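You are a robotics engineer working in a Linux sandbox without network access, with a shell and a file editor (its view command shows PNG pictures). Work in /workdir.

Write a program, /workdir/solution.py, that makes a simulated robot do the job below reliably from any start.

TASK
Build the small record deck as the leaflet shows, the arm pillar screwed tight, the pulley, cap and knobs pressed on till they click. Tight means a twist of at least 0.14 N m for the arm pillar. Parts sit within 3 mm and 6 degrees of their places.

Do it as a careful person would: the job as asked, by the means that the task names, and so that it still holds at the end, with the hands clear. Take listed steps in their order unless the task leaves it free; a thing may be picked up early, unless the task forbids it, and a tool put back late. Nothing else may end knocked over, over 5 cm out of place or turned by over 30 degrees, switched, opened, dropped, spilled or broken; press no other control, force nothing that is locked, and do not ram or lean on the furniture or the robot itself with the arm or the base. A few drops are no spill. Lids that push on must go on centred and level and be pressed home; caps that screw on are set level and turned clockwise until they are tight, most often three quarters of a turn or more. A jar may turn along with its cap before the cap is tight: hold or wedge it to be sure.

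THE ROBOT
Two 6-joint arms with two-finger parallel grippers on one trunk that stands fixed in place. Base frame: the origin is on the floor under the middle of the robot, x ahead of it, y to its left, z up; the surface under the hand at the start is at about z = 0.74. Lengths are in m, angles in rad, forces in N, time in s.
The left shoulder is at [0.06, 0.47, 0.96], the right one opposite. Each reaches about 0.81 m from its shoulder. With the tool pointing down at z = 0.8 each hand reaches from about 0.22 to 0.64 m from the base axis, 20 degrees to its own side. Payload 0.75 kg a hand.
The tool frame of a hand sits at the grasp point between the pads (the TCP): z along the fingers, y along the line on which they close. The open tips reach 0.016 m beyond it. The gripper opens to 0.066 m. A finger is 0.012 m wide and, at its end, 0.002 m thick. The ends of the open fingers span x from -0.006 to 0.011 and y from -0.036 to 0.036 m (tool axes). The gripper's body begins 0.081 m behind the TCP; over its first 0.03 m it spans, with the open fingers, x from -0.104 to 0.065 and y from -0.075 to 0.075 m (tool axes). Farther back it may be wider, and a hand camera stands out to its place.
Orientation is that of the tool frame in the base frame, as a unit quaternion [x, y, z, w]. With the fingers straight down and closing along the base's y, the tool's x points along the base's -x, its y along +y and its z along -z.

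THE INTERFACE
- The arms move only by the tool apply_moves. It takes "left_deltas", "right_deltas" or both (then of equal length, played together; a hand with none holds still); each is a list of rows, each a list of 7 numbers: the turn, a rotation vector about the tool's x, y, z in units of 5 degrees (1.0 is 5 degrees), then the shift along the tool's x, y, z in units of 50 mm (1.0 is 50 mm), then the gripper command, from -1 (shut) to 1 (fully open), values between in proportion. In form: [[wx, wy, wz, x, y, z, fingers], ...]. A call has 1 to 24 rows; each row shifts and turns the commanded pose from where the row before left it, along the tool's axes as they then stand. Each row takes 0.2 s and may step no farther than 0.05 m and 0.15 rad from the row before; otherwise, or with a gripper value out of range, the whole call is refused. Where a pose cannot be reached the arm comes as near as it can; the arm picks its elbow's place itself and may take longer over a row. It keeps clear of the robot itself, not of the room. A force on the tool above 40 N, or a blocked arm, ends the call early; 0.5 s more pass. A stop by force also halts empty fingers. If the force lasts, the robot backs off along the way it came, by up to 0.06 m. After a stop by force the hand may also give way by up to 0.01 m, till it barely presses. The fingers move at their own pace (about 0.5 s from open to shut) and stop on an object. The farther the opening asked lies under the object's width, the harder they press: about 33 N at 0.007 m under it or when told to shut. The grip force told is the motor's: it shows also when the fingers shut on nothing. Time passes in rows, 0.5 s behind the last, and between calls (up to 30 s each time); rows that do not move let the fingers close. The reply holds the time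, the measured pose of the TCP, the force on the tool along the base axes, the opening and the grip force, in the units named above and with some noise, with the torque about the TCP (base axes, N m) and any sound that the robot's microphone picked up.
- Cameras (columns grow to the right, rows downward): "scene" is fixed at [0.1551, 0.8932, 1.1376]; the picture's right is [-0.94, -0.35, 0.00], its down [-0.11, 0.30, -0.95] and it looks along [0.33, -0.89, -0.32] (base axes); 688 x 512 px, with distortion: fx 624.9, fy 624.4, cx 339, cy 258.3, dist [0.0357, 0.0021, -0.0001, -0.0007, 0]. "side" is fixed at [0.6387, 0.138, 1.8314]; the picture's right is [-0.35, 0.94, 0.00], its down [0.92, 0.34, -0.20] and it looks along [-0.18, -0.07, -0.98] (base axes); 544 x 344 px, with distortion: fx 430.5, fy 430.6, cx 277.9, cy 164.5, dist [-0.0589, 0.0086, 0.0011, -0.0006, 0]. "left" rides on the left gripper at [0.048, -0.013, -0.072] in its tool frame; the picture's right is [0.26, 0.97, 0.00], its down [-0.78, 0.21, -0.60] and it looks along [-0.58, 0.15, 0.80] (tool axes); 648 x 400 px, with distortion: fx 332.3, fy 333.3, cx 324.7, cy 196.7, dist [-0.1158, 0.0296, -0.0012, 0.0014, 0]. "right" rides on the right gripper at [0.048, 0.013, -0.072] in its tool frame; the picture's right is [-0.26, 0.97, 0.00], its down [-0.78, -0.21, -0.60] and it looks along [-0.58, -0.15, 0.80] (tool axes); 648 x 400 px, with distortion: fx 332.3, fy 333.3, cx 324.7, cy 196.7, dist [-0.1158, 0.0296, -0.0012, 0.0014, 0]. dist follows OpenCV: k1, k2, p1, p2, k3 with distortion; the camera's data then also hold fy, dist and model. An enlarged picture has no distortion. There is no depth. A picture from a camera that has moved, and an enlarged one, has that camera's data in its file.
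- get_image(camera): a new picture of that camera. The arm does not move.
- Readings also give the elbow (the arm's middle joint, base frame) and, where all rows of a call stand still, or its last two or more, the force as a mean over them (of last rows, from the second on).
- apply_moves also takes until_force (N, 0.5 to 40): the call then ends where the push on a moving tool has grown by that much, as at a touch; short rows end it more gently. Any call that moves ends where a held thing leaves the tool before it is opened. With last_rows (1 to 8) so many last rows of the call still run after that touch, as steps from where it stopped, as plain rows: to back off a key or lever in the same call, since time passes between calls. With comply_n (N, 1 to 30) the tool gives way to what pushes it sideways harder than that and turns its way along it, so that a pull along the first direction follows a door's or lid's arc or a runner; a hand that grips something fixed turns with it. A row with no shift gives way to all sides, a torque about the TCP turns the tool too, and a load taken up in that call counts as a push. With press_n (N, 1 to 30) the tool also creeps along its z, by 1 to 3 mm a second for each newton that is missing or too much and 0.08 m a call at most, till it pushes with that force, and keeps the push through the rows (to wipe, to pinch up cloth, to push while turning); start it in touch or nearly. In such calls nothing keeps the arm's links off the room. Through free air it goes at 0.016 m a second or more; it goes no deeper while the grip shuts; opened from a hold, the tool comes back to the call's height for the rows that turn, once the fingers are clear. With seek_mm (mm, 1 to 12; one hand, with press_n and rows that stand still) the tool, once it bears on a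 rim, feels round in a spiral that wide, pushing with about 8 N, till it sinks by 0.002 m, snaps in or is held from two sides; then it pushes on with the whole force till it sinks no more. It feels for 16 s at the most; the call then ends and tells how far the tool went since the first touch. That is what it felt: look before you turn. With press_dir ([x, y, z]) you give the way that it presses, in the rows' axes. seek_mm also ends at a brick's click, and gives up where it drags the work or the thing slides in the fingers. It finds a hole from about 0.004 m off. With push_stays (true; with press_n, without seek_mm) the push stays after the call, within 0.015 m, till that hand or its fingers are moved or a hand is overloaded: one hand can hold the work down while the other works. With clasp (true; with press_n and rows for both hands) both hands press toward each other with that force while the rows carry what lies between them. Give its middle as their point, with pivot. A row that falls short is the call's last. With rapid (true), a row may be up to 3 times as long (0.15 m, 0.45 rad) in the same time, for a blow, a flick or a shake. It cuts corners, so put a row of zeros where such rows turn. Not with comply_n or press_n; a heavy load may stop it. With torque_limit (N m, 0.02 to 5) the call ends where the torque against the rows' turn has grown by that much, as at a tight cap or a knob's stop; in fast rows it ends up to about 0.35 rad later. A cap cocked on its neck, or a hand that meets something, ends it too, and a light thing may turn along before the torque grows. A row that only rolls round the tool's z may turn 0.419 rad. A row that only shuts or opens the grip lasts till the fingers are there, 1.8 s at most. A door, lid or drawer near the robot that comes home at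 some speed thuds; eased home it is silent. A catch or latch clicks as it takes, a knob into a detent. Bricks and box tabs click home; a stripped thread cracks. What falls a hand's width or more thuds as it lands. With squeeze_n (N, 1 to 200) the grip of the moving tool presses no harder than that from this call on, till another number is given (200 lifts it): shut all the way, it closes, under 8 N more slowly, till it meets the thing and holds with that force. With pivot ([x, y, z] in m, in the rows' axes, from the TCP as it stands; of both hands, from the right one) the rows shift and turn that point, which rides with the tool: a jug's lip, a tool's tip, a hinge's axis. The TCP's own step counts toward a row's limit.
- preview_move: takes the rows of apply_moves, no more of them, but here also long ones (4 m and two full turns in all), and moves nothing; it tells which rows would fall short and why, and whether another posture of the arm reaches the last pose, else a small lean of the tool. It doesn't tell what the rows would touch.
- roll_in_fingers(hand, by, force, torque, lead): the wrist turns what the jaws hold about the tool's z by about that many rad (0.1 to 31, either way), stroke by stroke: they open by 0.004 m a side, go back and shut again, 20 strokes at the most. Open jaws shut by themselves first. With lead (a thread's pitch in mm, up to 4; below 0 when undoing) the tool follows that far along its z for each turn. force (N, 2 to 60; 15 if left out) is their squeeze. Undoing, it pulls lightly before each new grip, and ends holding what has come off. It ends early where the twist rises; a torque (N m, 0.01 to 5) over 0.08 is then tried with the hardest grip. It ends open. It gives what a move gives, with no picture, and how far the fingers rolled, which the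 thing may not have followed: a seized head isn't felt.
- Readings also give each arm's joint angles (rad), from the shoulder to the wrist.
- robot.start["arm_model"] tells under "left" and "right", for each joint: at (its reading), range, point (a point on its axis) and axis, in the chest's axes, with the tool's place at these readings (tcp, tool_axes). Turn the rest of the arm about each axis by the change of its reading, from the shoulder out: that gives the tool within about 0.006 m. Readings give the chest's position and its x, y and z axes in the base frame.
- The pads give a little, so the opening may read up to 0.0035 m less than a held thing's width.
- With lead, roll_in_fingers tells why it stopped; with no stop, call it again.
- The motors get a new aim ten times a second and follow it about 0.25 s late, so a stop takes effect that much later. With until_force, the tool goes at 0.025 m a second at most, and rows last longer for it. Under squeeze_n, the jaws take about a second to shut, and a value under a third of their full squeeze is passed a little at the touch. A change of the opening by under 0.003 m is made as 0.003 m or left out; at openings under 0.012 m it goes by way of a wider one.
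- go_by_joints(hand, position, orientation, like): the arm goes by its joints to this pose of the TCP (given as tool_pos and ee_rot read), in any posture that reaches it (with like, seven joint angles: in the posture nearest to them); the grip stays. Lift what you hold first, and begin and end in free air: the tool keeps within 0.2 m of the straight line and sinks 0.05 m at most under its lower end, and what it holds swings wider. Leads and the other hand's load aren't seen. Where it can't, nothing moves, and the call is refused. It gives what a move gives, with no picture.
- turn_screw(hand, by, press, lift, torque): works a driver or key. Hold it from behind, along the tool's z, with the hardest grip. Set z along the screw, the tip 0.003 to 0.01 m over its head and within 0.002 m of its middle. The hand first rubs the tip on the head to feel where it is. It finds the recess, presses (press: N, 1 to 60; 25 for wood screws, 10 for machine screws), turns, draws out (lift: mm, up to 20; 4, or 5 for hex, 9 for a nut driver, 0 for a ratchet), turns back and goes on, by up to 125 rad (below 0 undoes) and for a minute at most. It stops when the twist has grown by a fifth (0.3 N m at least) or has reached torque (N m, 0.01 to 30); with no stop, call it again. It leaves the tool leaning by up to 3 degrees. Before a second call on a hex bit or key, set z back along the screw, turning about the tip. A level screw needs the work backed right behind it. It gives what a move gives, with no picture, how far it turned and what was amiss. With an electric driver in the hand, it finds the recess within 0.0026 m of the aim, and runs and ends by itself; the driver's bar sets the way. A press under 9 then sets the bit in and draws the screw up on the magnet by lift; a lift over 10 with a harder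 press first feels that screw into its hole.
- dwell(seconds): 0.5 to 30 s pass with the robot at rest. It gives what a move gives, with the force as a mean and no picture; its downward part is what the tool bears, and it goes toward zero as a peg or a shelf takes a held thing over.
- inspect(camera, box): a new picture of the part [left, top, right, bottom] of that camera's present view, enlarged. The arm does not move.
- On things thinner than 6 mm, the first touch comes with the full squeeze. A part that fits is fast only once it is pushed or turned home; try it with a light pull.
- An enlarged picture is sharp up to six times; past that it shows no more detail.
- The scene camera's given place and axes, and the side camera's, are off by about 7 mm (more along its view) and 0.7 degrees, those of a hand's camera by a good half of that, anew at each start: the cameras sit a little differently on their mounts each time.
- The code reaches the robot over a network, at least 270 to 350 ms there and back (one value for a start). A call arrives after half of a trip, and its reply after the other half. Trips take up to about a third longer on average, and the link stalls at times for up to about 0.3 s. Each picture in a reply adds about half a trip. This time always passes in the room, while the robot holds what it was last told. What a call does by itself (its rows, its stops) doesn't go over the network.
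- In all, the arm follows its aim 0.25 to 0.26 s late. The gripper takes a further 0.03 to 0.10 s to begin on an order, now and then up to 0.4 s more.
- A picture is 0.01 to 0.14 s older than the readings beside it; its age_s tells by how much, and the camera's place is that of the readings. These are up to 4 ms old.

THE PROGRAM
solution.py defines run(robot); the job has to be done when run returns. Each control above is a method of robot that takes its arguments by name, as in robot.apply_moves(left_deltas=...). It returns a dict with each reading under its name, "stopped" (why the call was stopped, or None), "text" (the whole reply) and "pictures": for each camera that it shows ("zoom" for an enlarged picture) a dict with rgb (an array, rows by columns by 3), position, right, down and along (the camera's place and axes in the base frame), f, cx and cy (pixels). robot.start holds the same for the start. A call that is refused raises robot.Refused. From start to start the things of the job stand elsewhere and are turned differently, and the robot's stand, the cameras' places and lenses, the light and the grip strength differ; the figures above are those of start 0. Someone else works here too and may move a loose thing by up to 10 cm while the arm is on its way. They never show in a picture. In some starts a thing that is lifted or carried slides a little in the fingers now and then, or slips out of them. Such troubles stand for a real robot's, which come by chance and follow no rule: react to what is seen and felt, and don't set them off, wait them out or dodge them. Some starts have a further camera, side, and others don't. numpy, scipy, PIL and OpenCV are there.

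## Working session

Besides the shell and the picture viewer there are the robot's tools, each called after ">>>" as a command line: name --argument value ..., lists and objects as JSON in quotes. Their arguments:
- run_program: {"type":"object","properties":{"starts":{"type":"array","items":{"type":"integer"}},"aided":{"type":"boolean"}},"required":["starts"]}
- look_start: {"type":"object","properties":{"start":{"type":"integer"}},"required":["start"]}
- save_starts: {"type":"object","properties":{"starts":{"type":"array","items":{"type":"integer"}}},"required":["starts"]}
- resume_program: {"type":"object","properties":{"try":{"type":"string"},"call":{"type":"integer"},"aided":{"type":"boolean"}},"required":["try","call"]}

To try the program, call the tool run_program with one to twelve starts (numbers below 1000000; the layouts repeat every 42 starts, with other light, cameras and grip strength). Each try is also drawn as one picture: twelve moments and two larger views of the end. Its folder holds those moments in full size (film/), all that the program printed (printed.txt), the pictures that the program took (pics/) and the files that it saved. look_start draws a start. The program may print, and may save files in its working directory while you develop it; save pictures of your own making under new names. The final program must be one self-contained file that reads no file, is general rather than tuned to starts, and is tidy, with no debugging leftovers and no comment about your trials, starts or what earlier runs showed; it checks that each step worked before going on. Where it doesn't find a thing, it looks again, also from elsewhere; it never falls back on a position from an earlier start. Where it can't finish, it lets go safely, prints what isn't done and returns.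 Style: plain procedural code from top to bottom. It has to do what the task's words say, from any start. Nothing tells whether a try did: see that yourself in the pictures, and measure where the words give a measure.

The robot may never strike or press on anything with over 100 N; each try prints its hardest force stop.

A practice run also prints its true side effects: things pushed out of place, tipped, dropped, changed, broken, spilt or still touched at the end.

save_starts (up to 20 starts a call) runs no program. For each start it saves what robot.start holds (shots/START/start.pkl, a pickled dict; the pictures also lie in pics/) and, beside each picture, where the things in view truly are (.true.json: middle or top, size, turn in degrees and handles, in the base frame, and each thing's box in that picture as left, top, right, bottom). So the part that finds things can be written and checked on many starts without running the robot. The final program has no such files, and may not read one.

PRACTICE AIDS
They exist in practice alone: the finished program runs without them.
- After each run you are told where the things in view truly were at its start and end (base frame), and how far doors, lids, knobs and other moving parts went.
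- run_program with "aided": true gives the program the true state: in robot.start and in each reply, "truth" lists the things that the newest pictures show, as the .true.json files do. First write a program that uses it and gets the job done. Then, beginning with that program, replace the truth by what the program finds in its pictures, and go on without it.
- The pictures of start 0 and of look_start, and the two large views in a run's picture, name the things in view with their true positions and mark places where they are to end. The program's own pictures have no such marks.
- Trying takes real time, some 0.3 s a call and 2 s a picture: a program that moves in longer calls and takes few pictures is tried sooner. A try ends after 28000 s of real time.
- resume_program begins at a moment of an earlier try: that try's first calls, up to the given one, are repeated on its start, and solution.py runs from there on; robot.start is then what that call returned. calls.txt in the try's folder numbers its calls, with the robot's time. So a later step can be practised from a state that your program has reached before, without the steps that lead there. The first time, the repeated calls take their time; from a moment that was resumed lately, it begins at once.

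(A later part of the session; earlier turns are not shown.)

```bash
cd /workdir && cat src/g_looking.py src/y_dev.py
```

```text
# ---------------------------------------------------------------- looking and calibrating

SIGHT_SLOPE = 27 * DEG  # The middle of what the fingers leave free, as an angle from the tool's axis.
CALIBRATION_VIEWS = ((0.3, 0, 0.6, 0), (0.27, -0.9, 0.5, 0.35), (0.24, -1.7, 0.3, 0.3), (0.22, 0, 0.95, 0),
                     (0.26, 0.9, 0.5, -0.35), (0.24, 1.7, 0.3, -0.3), (0.2, 0, 0.55, 0))
VIEW_SPREADS = np.r_[[0.3 * MM] * 3, [0.12 * DEG] * 3]


def tool_turned(azimuth, tilt, lean=0.0):
    """The tool's axes with the fingers tilted from straight down toward the azimuth and leant sideways."""
    return rot(EZ * azimuth) @ rot(-EY * tilt) @ rot(EX * lean) @ np.diag([-1.0, 1, -1])


def outlook(arm, tool):
    """What the hand's camera would have before it with the tool at this pose."""
    view = SimpleNamespace(**vars(arm.lens), arm=arm, pan=np.eye(4), carried=[(fingers(arm.gap), np.eye(4))])
    view.carried += [(arm.held.shape, arm.grasp)] if arm.held else []
    place_view(view, tool)
    return view


def shot(arm, points=None):
    """A picture from a hand's camera: its whole view, or an enlarged part round these points."""
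    view = outlook(arm, true_tool(arm))
    if points is None:
        picture = listen(S.robot.get_image(camera=arm.name))["pictures"][arm.name]
        arm.q = joints_at(arm, given_camera(picture) @ inv(arm.given_mount), arm.q)
    else:
        pixels, size = project(view, points)[0], np.array(view.rgb.shape[1::-1])
        half = size / 2 * np.clip((np.ptp(pixels, axis=0) / size).max() * 1.1 + 0.03, 0.25, 0.95)
        middle = np.clip((pixels.min(0) + pixels.max(0)) / 2, half, size - half)
        box = [int(value) for value in np.r_[middle - half, middle + half]]
        picture = listen(S.robot.inspect(camera=arm.name, box=box))["pictures"]["zoom"]
        camera = chain(arm, arm.q)[0] @ arm.given_mount
        arm.q = joints_at(arm, frame(picture["position"], camera[:3, :3]) @ inv(arm.given_mount), arm.q)
        view.pan = frame(R=(inv(chain(arm, arm.q)[0] @ arm.given_mount) @ given_camera(picture))[:3, :3])
    view = SimpleNamespace(**{**vars(view), **vars(make_view(picture)), "q": arm.q})
    place_view(view, true_tool(arm))
    return view


def place_view(view, tool):
    view.tool, view.pose = tool, tool @ view.arm.mount @ view.pan
    view.blockers = [(shape, tool @ T) for shape, T in view.carried]


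def facing(view, things):
    """The view with these further things hiding what lies behind them."""
    return SimpleNamespace(**{**vars(view), "blockers": view.blockers + things})


def fit_mount(arm, views):
    """Finds how the camera sits on the hand from its pictures of the open fingers."""
    views = [SimpleNamespace(**{**vars(view), "pose": arm.given_mount, "blockers": []}) for view in views]
    shape, eye = finger_edges(arm.gap), arm.given_mount[:3, 3]
    lever = np.eye(6)
    lever[:3, 3:] = np.cross(eye, np.eye(3))
    prior = lever.T @ stiffness(3 * MM, 0.25 * DEG) @ lever
    fits = [fit_pose(shape, frame(T[:3, 3]), views, prior, np.array([3, 2, 1, 0.7, 0.5, 0.3]) * MM, np.eye(4))
            for view in views for _, T in shift_search(shape, np.eye(4), view, 10 * MM, 0.7 * MM, 2)]
    arm.mount = inv(max(fits, key=lambda fit: fit.score).pose) @ arm.given_mount


def sighting_slopes(arm, q, point):
    """How a thing at this point, seen from the hand, seems to shift and turn with each term of the calibration."""
    tool, axes, points = chain(arm, q + joint_errors(arm, q, S.calibration))
    joints = np.c_[np.cross(axes, point - points), axes].T
    turns = np.c_[np.cross(tool[:3, :3].T, point - tool[:3, 3]), tool[:3, :3].T].T
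    slopes = np.zeros((6, len(S.calibration)))
    slopes[:, arm.state] = np.c_[joints, joints[:, 1:] * gravity_levers(arm, q),
                                 np.r_[tool[:3, :3], np.zeros((3, 3))], turns]
    return slopes


PLINTH_SLOPES = np.c_[np.zeros((6, 2 * len(ARM_SPREADS))), np.eye(6)[:, [0, 1, 2, 5]]]


def view_jitter(view, point):
    """The covariance that play in the joints adds to a pose measured from the hand."""
    lever = np.eye(6)
    lever[:3, 3:] = np.cross(point - view.tool[:3, 3], np.eye(3))
    return lever @ np.diag(VIEW_SPREADS ** 2) @ lever.T


def solve_calibration():
    """Fits the calibration to all sightings of the plinth; odd ones count for little."""
    mean, prior = S.prior[0], np.linalg.inv(S.prior[1])
    for tolerance in (3000, 300, 30, 30):
        information, gradient = prior.copy(), prior @ (mean - S.calibration)
        for seen in S.sightings:
            miss = twist_between(plinth_pose(), true_tool(seen.arm, seen.q) @ seen.in_hand)
            slopes = PLINTH_SLOPES - sighting_slopes(seen.arm, seen.q, plinth_pose()[:3, 3])
            weighted = slopes.T @ seen.weight / (1 + miss @ seen.weight @ miss / tolerance)
            information, gradient = information + weighted @ slopes, gradient + weighted @ miss
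        S.doubt = np.linalg.inv(information)
        S.calibration = S.calibration + S.doubt @ gradient


def loosen_plinth(shift, turn):
    """Allows for the plinth having been moved by about this much since it was last seen."""
    more = np.zeros(len(S.calibration))
    more[PLINTH_STATE] = shift, shift, 0, turn
    S.doubt = (S.doubt + S.doubt.T) / 2 + np.diag(more ** 2)
    S.prior, S.sightings = (S.calibration.copy(), S.doubt), []


def sight_plinth(view, things=(), least=0.42):
    """Fits the plinth in a view, feeds that into the calibration and lays the view where the plinth says it was."""
    shape, expected = SHAPES["plinth"], plinth_pose()
    place_view(view, true_tool(view.arm, view.q))
    slopes, jitter = PLINTH_SLOPES - sighting_slopes(view.arm, view.q, expected[:3, 3]), view_jitter(view, expected[:3, 3])
    spread, clear = slopes @ S.doubt @ slopes.T + jitter, facing(view, list(things))
    fit = fit_near(shape, expected, clear, spread)
    if S.parts:
        note('plinth', None, fit, [clear], expected)
    if fit.score < least or fit.count < 60:
        return False
    free = fit_pose(shape, fit.pose, [clear], stiffness(10 * MM, 0.1), [0.3 * MM])
    S.sightings = [seen for seen in S.sightings if seen.rgb is not view.rgb] + [SimpleNamespace(
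        arm=view.arm, q=view.q, rgb=view.rgb, in_hand=inv(view.tool) @ free.pose,
        weight=np.linalg.inv(np.linalg.inv(free.information) + jitter))]
    solve_calibration()
    place_view(view, plinth_pose() @ inv(fit.pose) @ view.tool)
    return True


def fit_near(shape, expected, view, spread):
    """The best fit of a shape whose pose is known to within this covariance, from several starting poses."""
    spread = (spread + spread.T) / 2
    prior, starts = np.linalg.inv(spread), [expected]
    levers = (shape.corners ** 2).sum(1)
    reach, farthest = np.sqrt(np.trace(spread[:3, :3]) + np.trace(spread[3:, 3:]) * np.array([levers.mean(), levers.max()]) / 2)
    if farthest > 2.5 * MM:
        count = int(min(60, farthest / (0.5 * MM)))
        variances, axes = np.linalg.eigh(spread[3:, 3:])
        loosest = spread[:, 3:] @ axes[:, 2] / np.sqrt(variances[2])
        draws = np.random.default_rng(0).multivariate_normal(np.zeros(6), spread, count) * 0.7
        draws += np.outer(np.linspace(-2.5, 2.5, count) - draws[:, 3:] @ axes[:, 2] / np.sqrt(variances[2]), loosest)
        found = [hit for draw in draws for hit in shift_search(shape, nudged(expected, draw), view, 2 * reach, min(2 * MM, reach / 4))]
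        starts += [T for _, T in sorted(found, key=lambda hit: -hit[0])[:6]]
    widths = np.array([w * MM for w in (4, 2.5, 1.5, 1, 0.7, 0.4, 0.3) if w * MM < 1.5 * reach + 0.5 * MM])
    fits = [fit_pose(shape, T, [view], prior, widths if T is expected else widths[widths < max(1.6 * MM, reach / 4)], expected)
            for T in starts]
    return max(fits, key=lambda fit: fit.score)


def search_plinth(view, tilt):
    """The best fit of the plinth wherever it stands in this view, whose axes may be off by about `tilt`."""
    shape, found = SHAPES["plinth"], []
    height = TABLE_HEIGHT + BOARD_THICKNESS + PLINTH_TOP
    for x in (0.42, 0.48, 0.54):
        for y in (-0.15, -0.05, 0.05):
            for turn in np.arange(0, np.pi, 5 * DEG):
                found += shift_search(shape, frame((x, y, height), rot(EZ * turn)), view, 0.04, 4 * MM)
    widths, prior = np.array([8, 5, 3, 2, 1.2, 0.8, 0.5]) * MM, stiffness(0.03, (tilt, tilt, 0.1))
    fits = []
    for _, T in sorted(found, key=lambda hit: -hit[0])[:20]:
        for turn in (0, np.pi):
            flat = frame(on_level(view, project(view, T[:3, 3])[0], height)[0], rot(EZ * (heading(T[:3, 0]) + turn)))
            fits.append(fit_pose(shape, flat, [view], prior, widths))
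    return max(fits, key=lambda fit: fit.score * min(1, fit.count / 200))


def viewpoint(arm, ground, target, distance, turn, slope, lean=0.0):
    """The free tool pose nearest to one that sees the target from this far, with the line of sight this far
    turned from the arm's own heading and sloped from the vertical."""
    outward, options = heading(target - arm.shoulder), []
    sight = np.array([-np.sin(SIGHT_SLOPE), 0, np.cos(SIGHT_SLOPE)])
    for more_turn in (0, -0.4, 0.4, -0.8, 0.8, -1.3, 1.3):
        for more_slope in np.arange(-0.3, 0.8, 0.1):
            for farther in (0, 0.03, 0.07):
                R = tool_turned(outward + turn + more_turn, slope + more_slope - SIGHT_SLOPE, lean)
                T = frame(target - R @ (arm.mount[:3, 3] + sight * (distance + farther)), R)
                options.append((abs(more_turn) + 2 * abs(more_slope) + 10 * farther, T))
    poses = np.array([T for _, T in sorted(options, key=lambda option: option[0])])
    poses = poses[within_reach(arm, poses, 0.03)]
    poses = poses[clearance(ground, poses, hand_points(FULL_GAP)[0], ROOMY) > 0.012]
    return poses[0] if len(poses) else None


def look_from(arm, T, points=None):
    arm.opening = arm.opening if arm.held else FULL_GAP
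    go(arm, T)
    return shot(arm, points)


def plinth_seen_by(camera):
    """Roughly where the plinth stands, wherever that is, as the scene camera or a hand's camera shows it."""
    for arm in S.arms:
        if arm.name == camera:
            return search_plinth(look_from(arm, viewpoint(arm, ground_map(bodies()), plinth_pose()[:3, 3], 0.38, 0, 0.6)), 0.06).pose
        park(arm)
    return search_plinth(make_view(S.robot.get_image(camera=camera)["pictures"][camera]), 0.012).pose


def start_up(robot):
    S.robot, S.reading, S.board, S.parts, S.arms = robot, robot.start, None, [], []
    S.random, S.clicks, S.plinth_sure = np.random.default_rng(0), 0, False
    for n, name in enumerate(("left", "right")):
        arm = SimpleNamespace(name=name, shoulder=SHOULDERS[name], held=None, grasp=None, mishaps=0, opening=FULL_GAP,
                              state=slice(n * len(ARM_SPREADS), (n + 1) * len(ARM_SPREADS)))
        arm.lens = make_view(robot.start["pictures"][name])
        arm.given_mount = arm.mount = inv(read_tool(arm)) @ arm.lens.pose
        S.arms.append(arm)
    take_reading(robot.start)
    for arm in S.arms:
        arm.lag, arm.aim = USUAL_LAG.copy(), arm.q - USUAL_LAG - FRICTION_BAND / 2


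def calibrate(camera):
    """Finds the plinth with this camera and then, from many views of it, how far each arm's readings are off."""
    height = TABLE_HEIGHT + BOARD_THICKNESS + PLINTH_TOP
    S.board, S.calibration = None, np.r_[np.zeros(2 * len(ARM_SPREADS)), 0.48, 0, height, 0]
    S.doubt = np.diag(np.r_[ARM_SPREADS, ARM_SPREADS, PLINTH_SPREADS] ** 2)
    coarse = plinth_seen_by(camera)
    S.calibration[PLINTH_STATE] = *coarse[:2, 3], height, heading(coarse[:3, 0])
    loosen_plinth(0, 0)
    views = []
    for arm in S.arms[::-1]:
        poses = [viewpoint(arm, ground_map(bodies()), plinth_pose()[:3, 3], *way) for way in CALIBRATION_VIEWS]
        own = [look_from(arm, T) for T in poses if T is not None]
        fit_mount(arm, own)
        views += own
        for view in own:
            sight_plinth(view)
    scores = [sum(fit_pose(SHAPES["plinth"], plinth_pose() @ turn, [view], stiffness(1 * MM, 0.005), [1 * MM, 0.5 * MM]).score
                  for view in views) for turn in (np.eye(4), END_FOR_END)]
    if scores[1] > scores[0]:
        for state in (S.calibration, S.prior[0]):
            state[-1] += np.pi
        S.sightings = []
    seen_by = [view.arm.name for view in views if sight_plinth(view)]
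    note('calibrated', None, None, [], (scores, len(seen_by)))
    if min(seen_by.count(arm.name) for arm in S.arms) < 3:
        raise Setback("the plinth cannot be found")
    return views


def fit_board(views, starts):
    views = [facing(view, [(SHAPES["plinth"], plinth_pose())]) for view in views]
    prior, widths = stiffness((0.05, 0.05, 0.002), (0.001, 0.001, 0.03)), np.array([16, 10, 6, 3, 1.5, 0.8]) * MM
    best = max((fit_pose(BOARD, T, views, prior, widths, spacing=12) for T in starts), key=lambda fit: fit.score).pose
    S.board = frame(best[:3, 3], rot(EZ * heading(best[:3, 0])))


def shown(view, points):
    pixels, depth = project(view, points)
    seen = in_picture(view, pixels) & (depth > 0.02)
    seen[seen] = unblocked(view, points[seen])
    return seen


def survey(points, earlier=()):
    """Takes pictures till, with the earlier ones, they show each of these points from near and from several sides."""
    ground, things, options = ground_map(bodies()), bodies()[2:], []

    def covered(view):
        pixels = project(view, points)[0]
        return shown(facing(view, things), points) & in_picture(view, pixels, 30) & (
            np.linalg.norm(points - view.pose[:3, 3], axis=1) < 0.34)

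    for target in points[np.unique(np.round(points[:, :2] / 0.09), axis=0, return_index=True)[1]]:
        for arm in S.arms:
            for turn in (-0.8, 0, 0.8) if norm((target - arm.shoulder)[:2]) < 0.72 else ():
                T = viewpoint(arm, ground, target, 0.23, turn + S.random.uniform(-0.2, 0.2), 0.4)
                options += [] if T is None else [(arm, T, covered(outlook(arm, T)))]
    counts, chosen = sum((covered(view) for view in earlier), np.zeros(len(points))), []
    while options:
        gains = [(0.3 ** counts)[seen & (counts < 3)].sum() for _, _, seen in options]
        if max(gains) < min(3.0, 0.03 * len(points)):
            break
        chosen.append(options.pop(int(np.argmax(gains))))
        counts += chosen[-1][2]
    views = []
    for arm in sorted(S.arms, key=lambda arm: -np.abs(arm.q - PARKED).max()):
        poses = [T for own, T, _ in chosen if own is arm]
        while poses:
            nearest = np.argmin([np.abs((reading_for(arm, T) - arm.q) * (4, 3, 3, 1, 1, 1)).max() for T in poses])
            views.append(look_from(arm, poses.pop(nearest)))
            sight_plinth(views[-1], things[1:])
    return views


def table_points(margin=0.06):
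    """Points a little above the ground, on the board and this far beyond its ends."""
    x, y = np.meshgrid(*[np.arange(-half, half + MM, 0.02) for half in (0.39 + margin, 0.17 + margin / 3)])
    points = carry(S.board, np.c_[x.ravel(), y.ravel(), 0 * x.ravel()])
    points[:, 2] = height_at(fixed_ground(), points) + 8 * MM
    return points


def look_round(camera):
    """Calibrates the arms, finds the board and returns views of all that lies round it."""
    views = calibrate(camera)
    under = shifted(frame(plinth_pose()[:3, 3], rot(EZ * -np.pi / 2)), -EZ * PLINTH_TOP)
    fit_board(views, [shifted(under, (x, y, 0)) for x in (-0.06, -0.02, 0.02, 0.06) for y in (-0.06, -0.02, 0.02, 0.06)])
    views += survey(table_points(), views)
    fit_board(views, [S.board])
    return views


# ================================================================ development hooks
import pickle, time, traceback, os
np.set_printoptions(precision=2,suppress=True,linewidth=220)
U6=np.r_[[1000]*3,[57.3]*3]
DEV=SimpleNamespace(views=[],calls=[],n=0,k=0,last_truth=None,log=None,t0=time.time())
class Spy:
    def __init__(s,r): s.r=r; s.start=r.start; s.Refused=r.Refused
    def __getattr__(s,name):
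        def call(**k):
            DEV.n+=1; r=getattr(s.r,name)(**k)
            DEV.calls.append((name,k,{a:b for a,b in r.items() if a!='pictures'}))
            if r.get('truth'): DEV.last_truth=r['truth']
            extra=[l for l in r.get('text','').split('\n') if l and not l.startswith(('left','right','t:','chest'))]
            if name not in('get_image','inspect') and (r.get('stopped') or any(w in r['text'] for w in('heard','reach'))): log('  !',name,r.get('stopped'),' | '.join(extra)[:300])
            return r
        return call
def log(*a):
    if DEV.log is None: DEV.log=open('log.txt','w')
    print('%4d %4.0f'%(DEV.n,time.time()-DEV.t0),*a,file=DEV.log,flush=True)
def dev_draw(view,items,scale=1):
    img=np.ascontiguousarray(view.rgb[:,:,::-1])
    for k,(shape,T) in enumerate(items):
        e,px,n,d=visible_edges(shape,T,view,7)
        for p in px: cv2.circle(img,(int(p[0]*16),int(p[1]*16)),14,[(0,255,0),(255,0,255),(0,255,255),(255,255,0)][k%4],-1,cv2.LINE_AA,4)
    return img
def dev_pack(v):
    d={k:x for k,x in vars(v).items() if k not in('levels','cache','arm','blockers','carried','rgb')}
    d['png']=cv2.imencode('.png',v.rgb)[1]; d['arm']=v.arm.name; d['gap']=v.arm.gap
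    return d
def note(what,part,fit,views,more=None):
    if what=='checkpoint':
        take_reading(S.robot.dwell(seconds=0.5)); return checkpoint('%d%s'%([p is part for p in S.parts].index(True),part.name))
    if what=='found': DEV.views=views; dev_dump(board=S.board); DEV.views=views=[]
    DEV.k+=1; s=''
    if fit is not None:
        s='merit %.2f edge %.2f n %d'%(getattr(fit,'merit',0),fit.score,fit.count)
        if what=='measure' or what=='plinth': s+=' moved %s'%(twist_between(more,fit.pose)*U6); more=None
        else: s+=' at %s axis %s'%(carry(fit.pose,part.middle)*1000,fit.pose[:3,2])
    name=part.name if part else 'plinth'
    for i,v in enumerate(views):
        os.makedirs('n',exist_ok=True)
        cv2.imwrite('n/%03d_%s_%s%d.jpg'%(DEV.k,what,name,i),dev_draw(v,[(SHAPES[name],fit.pose)] if fit else []))
    if views: pickle.dump(dict(views=[dict(dev_pack(v),blockers=v.blockers) for v in views],pose=fit and fit.pose,name=name,green=views[0].arm.__dict__.get('green')),open('n/%03d.pkl'%DEV.k,'wb'))
    log('#%d'%DEV.k,what,name,s,'' if more is None else more)
def dev_dump(**more):
    pickle.dump(dict(views=[dev_pack(v) for v in DEV.views],calls=DEV.calls,n0=DEV.n-len(DEV.calls),cal=S.calibration,doubt=S.doubt,
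        mounts={a.name:(a.mount,a.given_mount) for a in S.arms},**more),open('dev.pkl','wb'))
def checkpoint(tag):
    robot=S.robot; S.robot=None; reading=S.reading; S.reading={k:v for k,v in reading.items() if k!='pictures'}
    for seen in S.sightings: seen.rgb=None
    pickle.dump((vars(S),DEV.n),open('ck_%s.pkl'%tag,'wb')); S.robot=robot; log('CHECKPOINT',tag,DEV.n)
def restore(robot,path):
    d,DEV.n=pickle.load(open(path,'rb')); vars(S).update(d); S.robot=robot
    old=S.parts; S.parts=list_parts()
    for a,b in zip(old,S.parts):
        for key in ('pose','mounted','fastened','done','last_seen','clicks'):
            if hasattr(a,key): setattr(b,key,getattr(a,key))
        for arm in S.arms:
            if arm.held is a: arm.held=b
    if 'left_tool_pos' in robot.start: take_reading(robot.start)
def dev_run(robot,job):
    robot=Spy(robot)
    try: job(robot)
    except Exception: log(traceback.format_exc()); print('CRASH')
    pickle.dump((DEV.calls),open('calls.pkl','wb'))
def true_of(label):
    return [t for t in (DEV.last_truth or []) if label.split()[-1] in t['name']]
```

```bash
cd /workdir && cat src/j_finding.py; cat lg; cat exp/tr.py exp/cl.py; cat exp/run_a.py
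```

```text
# ---------------------------------------------------------------- finding the parts
# Colours are judged against the board's green, as ranges of log(red / green), log(blue / green) and log(brightness).

COLOURS = {
    "black": ((0.04, 0.22), (0.03, 0.22), (-3, -0.35)), "brass": ((0.12, 0.36), (-0.7, -0.13), (-1.2, 1)),
    "cream": ((0.11, 0.22), (-0.11, 0.02), (-0.45, 0.9)), "metal": ((0.05, 0.18), (0.07, 0.28), (-1.4, 1)),
    "orange": ((0.48, 1.2), (-0.9, -0.17), (-1.2, 0.7)), "red": ((0.42, 1.3), (-0.05, 0.25), (-1.6, 0.3)),
    "cork": ((0.28, 0.45), (-0.3, -0.1), (-0.6, 0.5)), "hole": ((-0.1, 1.2), (-0.9, 0.3), (-3, -0.75))}
COLOUR_SOFTNESS = (0.035, 0.04, 0.15)
SEARCH_STEP = 2 * MM
FAIR_MERIT, GOOD_MERIT, CLEAR_MERIT = 0.24, 0.37, 0.48


def learn_green(views):
    """Notes how the board looks in each hand's camera."""
    board = carry(S.board, np.mgrid[-380:381:10, -150:151:10, 0:1].reshape(3, -1).T * MM)
    for arm in S.arms:
        seen = np.vstack([sample(view.levels[0], project(view, board[shown(view, board)])[0])
                          for view in views if view.arm is arm])
        greenness = np.log((seen[:, 1] + 12) ** 2 / (seen[:, 0] + 12) / (seen[:, 2] + 12))
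        arm.green = np.median(seen[greenness > np.percentile(greenness, 50)], axis=0)


def colour_map(view, colour):
    """How well each pixel of the half-size picture matches the colour, from 0 to 1."""
    if colour not in view.cache:
        red, green, blue = cv2.split(np.log((level(view, 1) + np.float32(12)) / (view.arm.green + 12)))
        tints = (red - green, blue - green, (red + green + blue) / 3)
        miss = sum(((tint - np.clip(tint, *span)) / soft) ** 2
                   for tint, span, soft in zip(tints, COLOURS[colour], COLOUR_SOFTNESS))
        view.cache[colour] = np.exp(-0.5 * miss).astype(np.float16)
    return view.cache[colour]


def colour_charts(views, colours):
    """Maps of where the views agree on each colour with edges nearby, at three heights over the ground."""
    points = carry(S.board, np.moveaxis(np.mgrid[-600:600:3, -240:240:3, 0:1][..., 0], 0, -1) * MM)
    points[..., 2] = height_at(fixed_ground(), points)
    raised = points + EZ * np.array([9, 20, 33]).reshape(3, 1, 1, 1) * MM
    charts, total = {colour: np.zeros(raised.shape[:3]) for colour in colours}, np.full(raised.shape[:3], 0.1)
    for view in views:
        distance = np.linalg.norm(raised - view.pose[:3, 3], axis=3)
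        seen = distance < 0.45
        seen[seen] = shown(view, raised[seen])
        column, row = np.round(project(view, raised[seen])[0] / 2).astype(int).T
        weight = (0.25 / np.maximum(distance[seen], 0.2)) ** 3
        busy = np.minimum(0.15 + 2.5 * cv2.GaussianBlur(edge_maps(view, 1).astype(np.float32).max(0), (0, 0), 2), 1)[row, column]
        total[seen] += weight
        for colour in colours:
            charts[colour][seen] += weight * busy * colour_map(view, colour)[row, column]
    return {colour: chart / total for colour, chart in charts.items()}, points


def likely_places(part, charts, points):
    """The places where a patch of the part's colour and size stands out, the clearest first."""
    size = (0.65 if part.colour == "red" else 0.5) * part.core.bound / (3 * MM)
    standing_out = np.max([cv2.GaussianBlur(chart, (0, 0), size) - 0.8 * cv2.GaussianBlur(chart, (0, 0), 2.5 * size)
                           for chart in charts[part.colour]], axis=0)
    peaks = (standing_out >= cv2.dilate(standing_out, np.ones((9, 9)))) & (standing_out > 0.12 * standing_out.max())
    return points[peaks][np.argsort(-standing_out[peaks])]


def visible_patches(shape, T, view):
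    """The pixels and colours of the sample points on those faces of the shape that the view shows."""
    points, normals, colours = shape.patches
    eye = carry(inv(T), view.pose[:3, 3])
    seen = np.flatnonzero((unit(eye - points) * normals).sum(1) > 0.25)
    seen = seen[~hidden(shape.solids, points[seen], eye) & shown(view, carry(T, points[seen]))]
    return project(view, carry(T, points[seen]))[0], colours[seen]


def lookup(maps, layers, pixels):
    spots = np.clip(np.round(pixels).astype(int), 0, np.array(maps.shape[:0:-1]) - 1)
    return maps[layers, spots[..., 1], spots[..., 0]].astype(np.float32)


def colour_matches(shape, T, view, offsets):
    """How well each visible patch has its colour, for each of these offsets in the picture."""
    pixels, colours = visible_patches(shape, T, view)
    matches = np.zeros((len(offsets), len(pixels)))
    for colour in set(colours):
        matches[:, colours == colour] = lookup(colour_map(view, colour)[None], 0, (pixels[colours == colour] + offsets[:, None]) / 2)
    return np.where(colours == "metal", 0.65 + 0.25 * matches, matches)  # Bare metal mirrors whatever is near.


def merit(edges, colours):
    return edges * (0.25 + 0.75 * colours)


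def orientations(part, place):
    """The ways in which the part may lie at this place: level, tipped over the board's edge, as it is thought to lie
    or, near where it was lost, leaning on something."""
    level_ways = [R for stance in part.stances for R in headings(part, stance, 60 if part.name == "arm" else 18)]
    local, tipped = carry(inv(S.board), place), []
    for axis, half in ((EX, 0.39), (EY, 0.16)):
        if abs(abs(local @ axis) - half) < 0.022 and part.radius < 0.05:
            tipped += [(np.cross(EZ, S.board[:3, :3] @ axis * np.sign(local @ axis)), R) for R in level_ways[:19]]
    if part.pose is None and part.last_seen is not None and norm((place - part.last_seen)[:2]) < 0.1:
        tipped = [(hinge, R) for hinge in (EX, EY, -EX, -EY) for R in level_ways]
    turns = level_ways + [rot(hinge * tilt * DEG) @ R for hinge, R in tipped for tilt in (18, 38)]
    return turns if part.pose is None else turns + [part.pose[:3, :3]]


def pose_guesses(part, views, place, reach, ground):
    """For each orientation, the best pose of the part on the ground within reach of the place; the best first."""
    steps = np.arange(-reach, reach + 1e-6, SEARCH_STEP)
    shifts, guesses = np.array([(x, y, 0) for x in steps for y in steps]), []
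    for R in orientations(part, place):
        T = frame((place - R @ part.core.centre) * (1, 1, 0), R)
        corners = carry(T, part.shape.corners)
        shifts[:, 2] = (height_at(ground, corners + shifts[:, None]) - corners[:, 2]).max(1)
        rise = EZ * np.median(shifts[:, 2])
        T, edges, colours = shifted(T, rise), [], []
        for view in views:
            _, pixels, normals, depth = visible_edges(part.shape, T, view, 3)
            if len(pixels) < 8:
                continue
            core = carry(T, part.core.centre)
            offsets = project(view, core + shifts - rise)[0] - project(view, core)[0]
            n = int(np.clip(np.round(np.log2(0.7 * SEARCH_STEP * view.f / np.median(depth))), 0, 4))
            every = len(pixels) // 60 + 1
            ways = np.round(np.arctan2(normals[::every, 1], normals[::every, 0]) / (np.pi / 8)).astype(int) % 8
            edges.append(lookup(edge_maps(view, n), ways, (pixels[::every] + offsets[:, None]) / 2 ** n + 1))
            colours.append(colour_matches(part.shape, T, view, offsets))
        if edges:
            edges, colours = np.hstack(edges), np.hstack(colours)
            scores = merit(edges.sum(1) / (edges.shape[1] + 10), colours.sum(1) / (colours.shape[1] + 1))
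            guesses.append((scores.max(), shifted(T, shifts[scores.argmax()] - rise)))
    return sorted(guesses, key=lambda guess: -guess[0])


def judge(part, pose, views):
    """The merit of a pose by its edges and the colours inside them; each view may be off by a millimetre or two.
    It is marked down if a whole piece of the shape is not to be seen."""
    fits = [fit_pose(part.shape, pose, [view], stiffness(1.5 * MM, 0.01), np.array([1.3, 0.8, 0.5]) * MM) for view in views]
    colours = np.hstack([colour_matches(part.shape, fit.pose, view, np.zeros((1, 2))) for fit, view in zip(fits, views)])
    counts = np.array([min(fit.count, 120) for fit in fits])
    edges = np.exp(counts @ np.log([fit.score + 0.01 for fit in fits]) / (counts.sum() + 1e-9))
    pieces, matches = np.hstack([np.zeros((2, 0))] + [
        (term.edges[:, 12], best_matches(term, 0 * term.size, 0.8 * MM)[1]) for fit in fits for term in fit.terms])
    weakest = min((matches[pieces == n].mean() for n in set(pieces) - {-1} if (pieces == n).mean() > 0.12), default=1)
    edges *= np.interp(weakest, (0.12, 0.35), (0.55, 1)) * counts.sum() / (counts.sum() + 10)
    return merit(edges, colours.sum() / (colours.size + 1))


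def about(T, point, prior):
    """A prior on the twist of a point of the thing, restated for the twist of the thing's frame."""
    lever = np.eye(6)
    lever[:3, 3:] = np.cross(T[:3, :3] @ point, np.eye(3))
    return lever.T @ prior @ lever


def refine(part, views, guess):
    prior = about(guess, part.middle, stiffness((4 * MM, 4 * MM, 2 * MM), (0.12, 0.12, 0.2)))
    widths = np.array([4, 2.5, 2, 1.3, 1][0 if part.radius > 0.05 else 2:]) * MM
    turns = (0, -7 * DEG, 7 * DEG) if 0.025 < part.radius < 0.05 and abs(guess[2, 2]) < 0.9 else (0,)
    starts = [turned_about(guess, carry(guess, part.core.centre), turn) for turn in turns]
    fit = max((fit_pose(part.shape, T, views, prior, widths, guess) for T in starts), key=lambda fit: fit.score)
    fit.merit = judge(part, fit.pose, views) * (0.9 if fit.pose[2, 2] < -0.7 and not part.two_faced else 1)
    return fit


def views_of(place, radius, views, things):
    """The nearest views that show the place, with only those blockers that may hide something within the radius."""
    found = []
    for view in sorted(views, key=lambda view: norm(view.pose[:3, 3] - place)):
        eye, near = view.pose[:3, 3], []
        for shape, T in view.blockers + things:
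            offsets = carry(T, [solid.centre for solid in shape.solids]) - eye
            along = np.clip(offsets @ unit(place - eye), 0, norm(place - eye))
            aside = np.linalg.norm(offsets - np.outer(along, unit(place - eye)), axis=1) - radius * along / norm(place - eye)
            solids = [solid for solid, gap in zip(shape.solids, aside) if gap < solid.bound]
            near += [(SimpleNamespace(solids=solids), T)] if solids else []
        view = SimpleNamespace(**{**vars(view), "blockers": near})
        if len(found) < 5 and shown(view, place + EZ * np.array([[0.012], [0.02]])).any():
            found.append(view)
    return found


def search_part(part, views, places, reach, lift=0.0):
    """The best fit of the part near any of these places, on or this much above the ground; None if no view shows them."""
    ground, things = fixed_ground() + lift, bodies([part])[2:]
    sights = [views_of(place, part.radius * 1.5 + reach + 0.02, views, things) for place in places]
    guesses = [(score - 0.02 * rank, T, own) for place, own in zip(places, sights)
               for rank, (score, T) in enumerate(pose_guesses(part, own[:3], place, reach, ground)[:5])]
    fits = [refine(part, own, T) for _, T, own in sorted(guesses, key=lambda guess: -guess[0])[:10]]
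    return max(fits, key=lambda fit: fit.merit, default=None)


def ruled_out(part, place):
    """Whether another part is known to lie at this place, or a look from near has not shown this one there."""
    others = [(carry(pose_of(other), other.core.centre), 0.85 * other.core.bound) for other in S.parts
              if other is not part and other.pose is not None and not (other.name == "platter" and other.mounted)]
    return any(norm((middle - place)[:2]) < radius for middle, radius in others + [(spot, 0.015) for spot in part.not_at])


def find_parts(views):
    """Looks in these views for all parts whose place isn't known: clear fits at likely places count first, then
    clear fits elsewhere, then faint ones."""
    missing = sorted([part for part in S.parts if part.pose is None], key=lambda part: -part.radius)
    charts, points = colour_charts([facing(view, bodies()[2:]) for view in views], {part.colour for part in missing})
    for least, counts, reach in ((GOOD_MERIT, [6], 14), (GOOD_MERIT, [6, 16, 28], 14), (GOOD_MERIT, [6], 30), (0.17, [8], 14)):
        for part in missing:
            places = [place for place in likely_places(part, charts, points) if not ruled_out(part, place)]
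            for first, last in zip([0] + counts, counts):
                if part.pose is None and places[first:last]:
                    fit = search_part(part, views, places[first:last], reach * MM + 0.1 * part.core.bound)
                    if fit and fit.merit > least:
                        part.pose = fit.pose
                        part.fit = fit
#!/bin/bash
# lg RUN FROM_TAG TO_TAG [extra-exclude-regex]
awk "/CHECKPOINT $2/{f=1} /CHECKPOINT $3/{if(f&&n++)exit} f{n++;print}" /workdir/runs/$1/log.txt | egrep -v "${4:-zzzz}" | sed -E 's/ +/ /g; s/np.float64//g; s/merit 0.00 //; s/plinth plinth/plinth/; s/^ ?([0-9]+) [0-9]+ /\1 /; s/\[ /[/g; s/ \]/]/g' | cut -c1-${W:-150}
# tr.py RUN name [a b]: true pose of a thing in the plinth frame whenever it changes
import pickle,sys,numpy as np
np.set_printoptions(precision=1,suppress=True,linewidth=200)
calls=pickle.load(open('/workdir/runs/%s/calls.pkl'%sys.argv[1],'rb'))
a,b=(int(sys.argv[3]),int(sys.argv[4])) if len(sys.argv)>3 else (0,1e9)
pl=None; last={}
for i,(name,k,r) in enumerate(calls,1):
    for t in r.get('truth') or []:
        if 'plinth' in t['name']: pl=t
    if pl is None or not a<=i<=b: continue
    for j,t in enumerate([t for t in r.get('truth') or [] if sys.argv[2] in t['name']]):
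        y=np.radians(pl['yaw']); R=np.array([[np.cos(y),-np.sin(y),0],[np.sin(y),np.cos(y),0],[0,0,1]])
        c=np.array(t['centre'])*1000; rel=(c-np.array(pl['centre'])*1000*(1,1,0)-(0,0,786))@R
        if not any(np.abs(c-o).max()<0.25 and abs(t.get('tilt',0)-ot)<1 for o,ot in last.get('s',[])[-4:]):
            last.setdefault('s',[]).append((c,t.get('tilt',0))); print(i,c,'rel',rel,'yaw',t['yaw'],'tilt',t.get('tilt'))
# cl.py RUN a b [name]: calls with readings and a thing's true pose
import pickle,sys,numpy as np
np.set_printoptions(precision=1,suppress=True,linewidth=200)
calls=pickle.load(open('/workdir/runs/%s/calls.pkl'%sys.argv[1],'rb'))
a,b=int(sys.argv[2]),int(sys.argv[3])
for i,(name,k,r) in enumerate(calls,1):
    if not a<=i<=b: continue
    side='left' if 'left_deltas' in k or k.get('camera')=='left' else 'right'
    tr=[(np.array(t['centre'])*1000).astype(int).tolist()+[int(t['yaw']),t.get('tilt')] for n in sys.argv[4:] for t in r.get('truth') or [] if n in t['name']]
    if side+'_tool_pos' not in r: print(i,name[:4],*tr); continue
    rows=np.array(k.get(side+'_deltas',np.zeros((0,7))))
    extra=[l for l in r['text'].split('\n') if l and not l.startswith(('left','right','t:','chest'))]
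    print(i,side[0],len(rows),np.array(r[side+'_tool_pos'])*1000,'F',np.round(r[side+'_ft_force']),'g%.1f'%(r[side+'_finger_gap']*1000),*tr,r['stopped'] or '',' | '.join(extra)[:160])
whole_job=run
def run(robot): dev_run(robot,whole_job)
```

```bash
cd /workdir && ls runs | tail -12; for s in 3 12 7 13; do echo == $s; grep -n -i "SETBACK\|CHECKPOINT\|  ! " runs/026_start$s/log.txt | cut -c1-170; done
```

```text
025_start1
025_start10
025_start11
025_start12
025_start5
025_start6
025_start7
025_start9
026_start12
026_start13
026_start3
026_start7
== 3
3:  76  287 CHECKPOINT 0pulley 76
50: 144  472   ! apply_moves None heard: snap
56: 150  485 CHECKPOINT 1idler 150
88: 188  578 CHECKPOINT 2spindle 188
118: 223  664 CHECKPOINT 3platter 223
155: 267  785 CHECKPOINT 4rest 267
189: 306  890 CHECKPOINT 5pillar 306
280: 471 1450   ! apply_moves stopped in row 6 (right hand): the held thing left the tool; the commanded pose is now the measured one stopped in row 6 (right hand): the h
281: 471 1450 #273 SETBACK plinth  arm pillar: the arm was stopped
303: 502 1523 CHECKPOINT 6arm 502
345: 551 1633 CHECKPOINT 7cap 551
387: 598 1737   ! apply_moves None heard: snap
393: 604 1751 CHECKPOINT 8headshell 604
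466: 682 1949 CHECKPOINT 9counterweight 682
517: 741 2078 CHECKPOINT 10weight 741
560: 784 2175 CHECKPOINT 11knob 784
603: 842 2391   ! apply_moves stopped in row 4 (right hand): it sank and bears again, or is held from two sides; the commanded pose is now the measured one the right tool
617: 860 2437   ! apply_moves None heard: snap
623: 866 2447 CHECKPOINT 12knob 866
657: 907 2534   ! apply_moves None heard: snap
== 12
3:  80  321 CHECKPOINT 0pulley 80
46: 132  497   ! apply_moves None heard: snap
52: 138  511 CHECKPOINT 1idler 138
82: 176  599 CHECKPOINT 2spindle 176
111: 211  689 CHECKPOINT 3platter 211
141: 247  788 CHECKPOINT 4rest 247
180: 307  968 CHECKPOINT 5pillar 307
278: 481 1515 CHECKPOINT 6arm 481
323: 543 1694 CHECKPOINT 7cap 543
350: 573 1813   ! apply_moves stopped in row 4 (right hand): it sank and bears again, or is held from two sides; the commanded pose is now the measured one the right tool
383: 606 1883 #373 SETBACK plinth  pivot cap: it is not seen between the fingers
388: 616 1924 #378 SETBACK plinth  pivot cap: it is not seen between the fingers
393: 626 1966 #383 SETBACK plinth  pivot cap: it is not seen between the fingers
436: 689 2139   ! apply_moves None heard: snap
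443: 695 2151 CHECKPOINT 8headshell 695
524: 789 2361 CHECKPOINT 9counterweight 789
563: 833 2451 CHECKPOINT 10weight 833
593: 866 2520 CHECKPOINT 11knob 866
627: 903 2606   ! apply_moves None heard: snap
633: 911 2622 CHECKPOINT 12knob 911
684: 977 2773   ! apply_moves None heard: snap
== 7
3:  76  289 CHECKPOINT 0pulley 76
45: 125  430   ! apply_moves None heard: snap
51: 131  442 CHECKPOINT 1idler 131
76: 159  519   ! apply_moves stopped in row 4 (left hand): it sank and bears again, or is held from two sides; the commanded pose is now the measured one the left tool we
82: 166  529 CHECKPOINT 2spindle 166
114: 205  623 CHECKPOINT 3platter 205
144: 243  722 CHECKPOINT 4rest 243
168: 270  808   ! apply_moves stopped in row 4 (right hand): it sank and bears again, or is held from two sides; the commanded pose is now the measured one the right tool
174: 277  823 CHECKPOINT 5pillar 277
211: 329  999   ! apply_moves stopped in row 4 (left hand): it sank and bears again, or is held from two sides; the commanded pose is now the measured one the left tool w
452: 715 2086 #442 SETBACK plinth  arm pillar: the plinth is not where it was
460: 727 2111 CHECKPOINT 6arm 727
487: 761 2212   ! apply_moves stopped in row 4 (right hand): it sank and bears again, or is held from two sides; the commanded pose is now the measured one the right tool
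493: 769 2232 CHECKPOINT 7cap 769
518: 798 2320   ! apply_moves stopped in row 4 (right hand): it sank and bears again, or is held from two sides; the commanded pose is now the measured one the right tool
532: 816 2351   ! apply_moves None heard: snap
538: 822 2359 CHECKPOINT 8headshell 822
585: 869 2450 CHECKPOINT 9counterweight 869
633: 928 2581 CHECKPOINT 10weight 928
668: 965 2653 CHECKPOINT 11knob 965
693: 993 2741   ! apply_moves stopped in row 4 (right hand): it sank and bears again, or is held from two sides; the commanded pose is now the measured one the right tool
705:1007 2779   ! apply_moves None heard: snap
711:1013 2788 CHECKPOINT 12knob 1013
756:1063 2894   ! apply_moves None heard: snap
== 13
3:  74  286 CHECKPOINT 0pulley 74
7:  82  306 #6 SETBACK plinth  motor pulley: it is no longer where it was
63: 161  506   ! apply_moves None heard: snap
69: 167  518 CHECKPOINT 1idler 167
102: 207  609 CHECKPOINT 2spindle 207
136: 249  708 CHECKPOINT 3platter 249
165: 288  815 CHECKPOINT 4rest 288
169: 295  839 #163 SETBACK plinth  arm rest: it is no longer where it was
170: 296  846   ! apply_moves stopped in row 2 (right hand): the force on the tool passed its limit at 44 N (the readings are from after the stop); the commanded pose is 
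171: 296  846 #164 SETBACK plinth  arm rest: the arm was stopped on its way
239: 376 1108   ! apply_moves stopped in row 4 (right hand): it sank and bears again, or is held from two sides; the commanded pose is now the measured one the right tool
248: 387 1130 CHECKPOINT 5pillar 387
276: 426 1233 #267 SETBACK plinth  arm pillar: something is in the way
332: 495 1414 #323 SETBACK plinth  arm pillar: it did not sit right
362: 541 1624   ! apply_moves stopped in row 4 (right hand): it sank and bears again, or is held from two sides; the commanded pose is now the measured one the right tool
537: 840 2597 CHECKPOINT 6arm 840
579: 886 2737   ! apply_moves stopped in row 4 (right hand): it sank and bears again, or is held from two sides; the commanded pose is now the measured one the right tool
581: 888 2743 #569 SETBACK plinth  tone arm: it did not go on
586: 898 2787 #574 SETBACK plinth  tone arm: it is not seen between the fingers
591: 908 2833 #579 SETBACK plinth  tone arm: it is not seen between the fingers
609: 945 2943 #597 SETBACK plinth  tone arm: it is not seen between the fingers
615: 956 2997 #603 SETBACK plinth  tone arm: a pose is out of the arm's reach
631: 983 3093 #619 SETBACK plinth  tone arm: something is in the way
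644: 999 3137 #632 SETBACK plinth  tone arm: something is in the way
722:1123 3469 #710 SETBACK plinth  tone arm: it is not seen between the fingers
752:1159 3613   ! apply_moves stopped in row 4 (right hand): it sank and bears again, or is held from two sides; the commanded pose is now the measured one the right tool
754:1161 3621 #741 SETBACK plinth  tone arm: it did not go on
878:1415 4578 #865 SETBACK plinth  tone arm: a pose is out of the arm's reach
925:1496 5050 #912 SETBACK plinth  tone arm: it is not seen between the fingers
```

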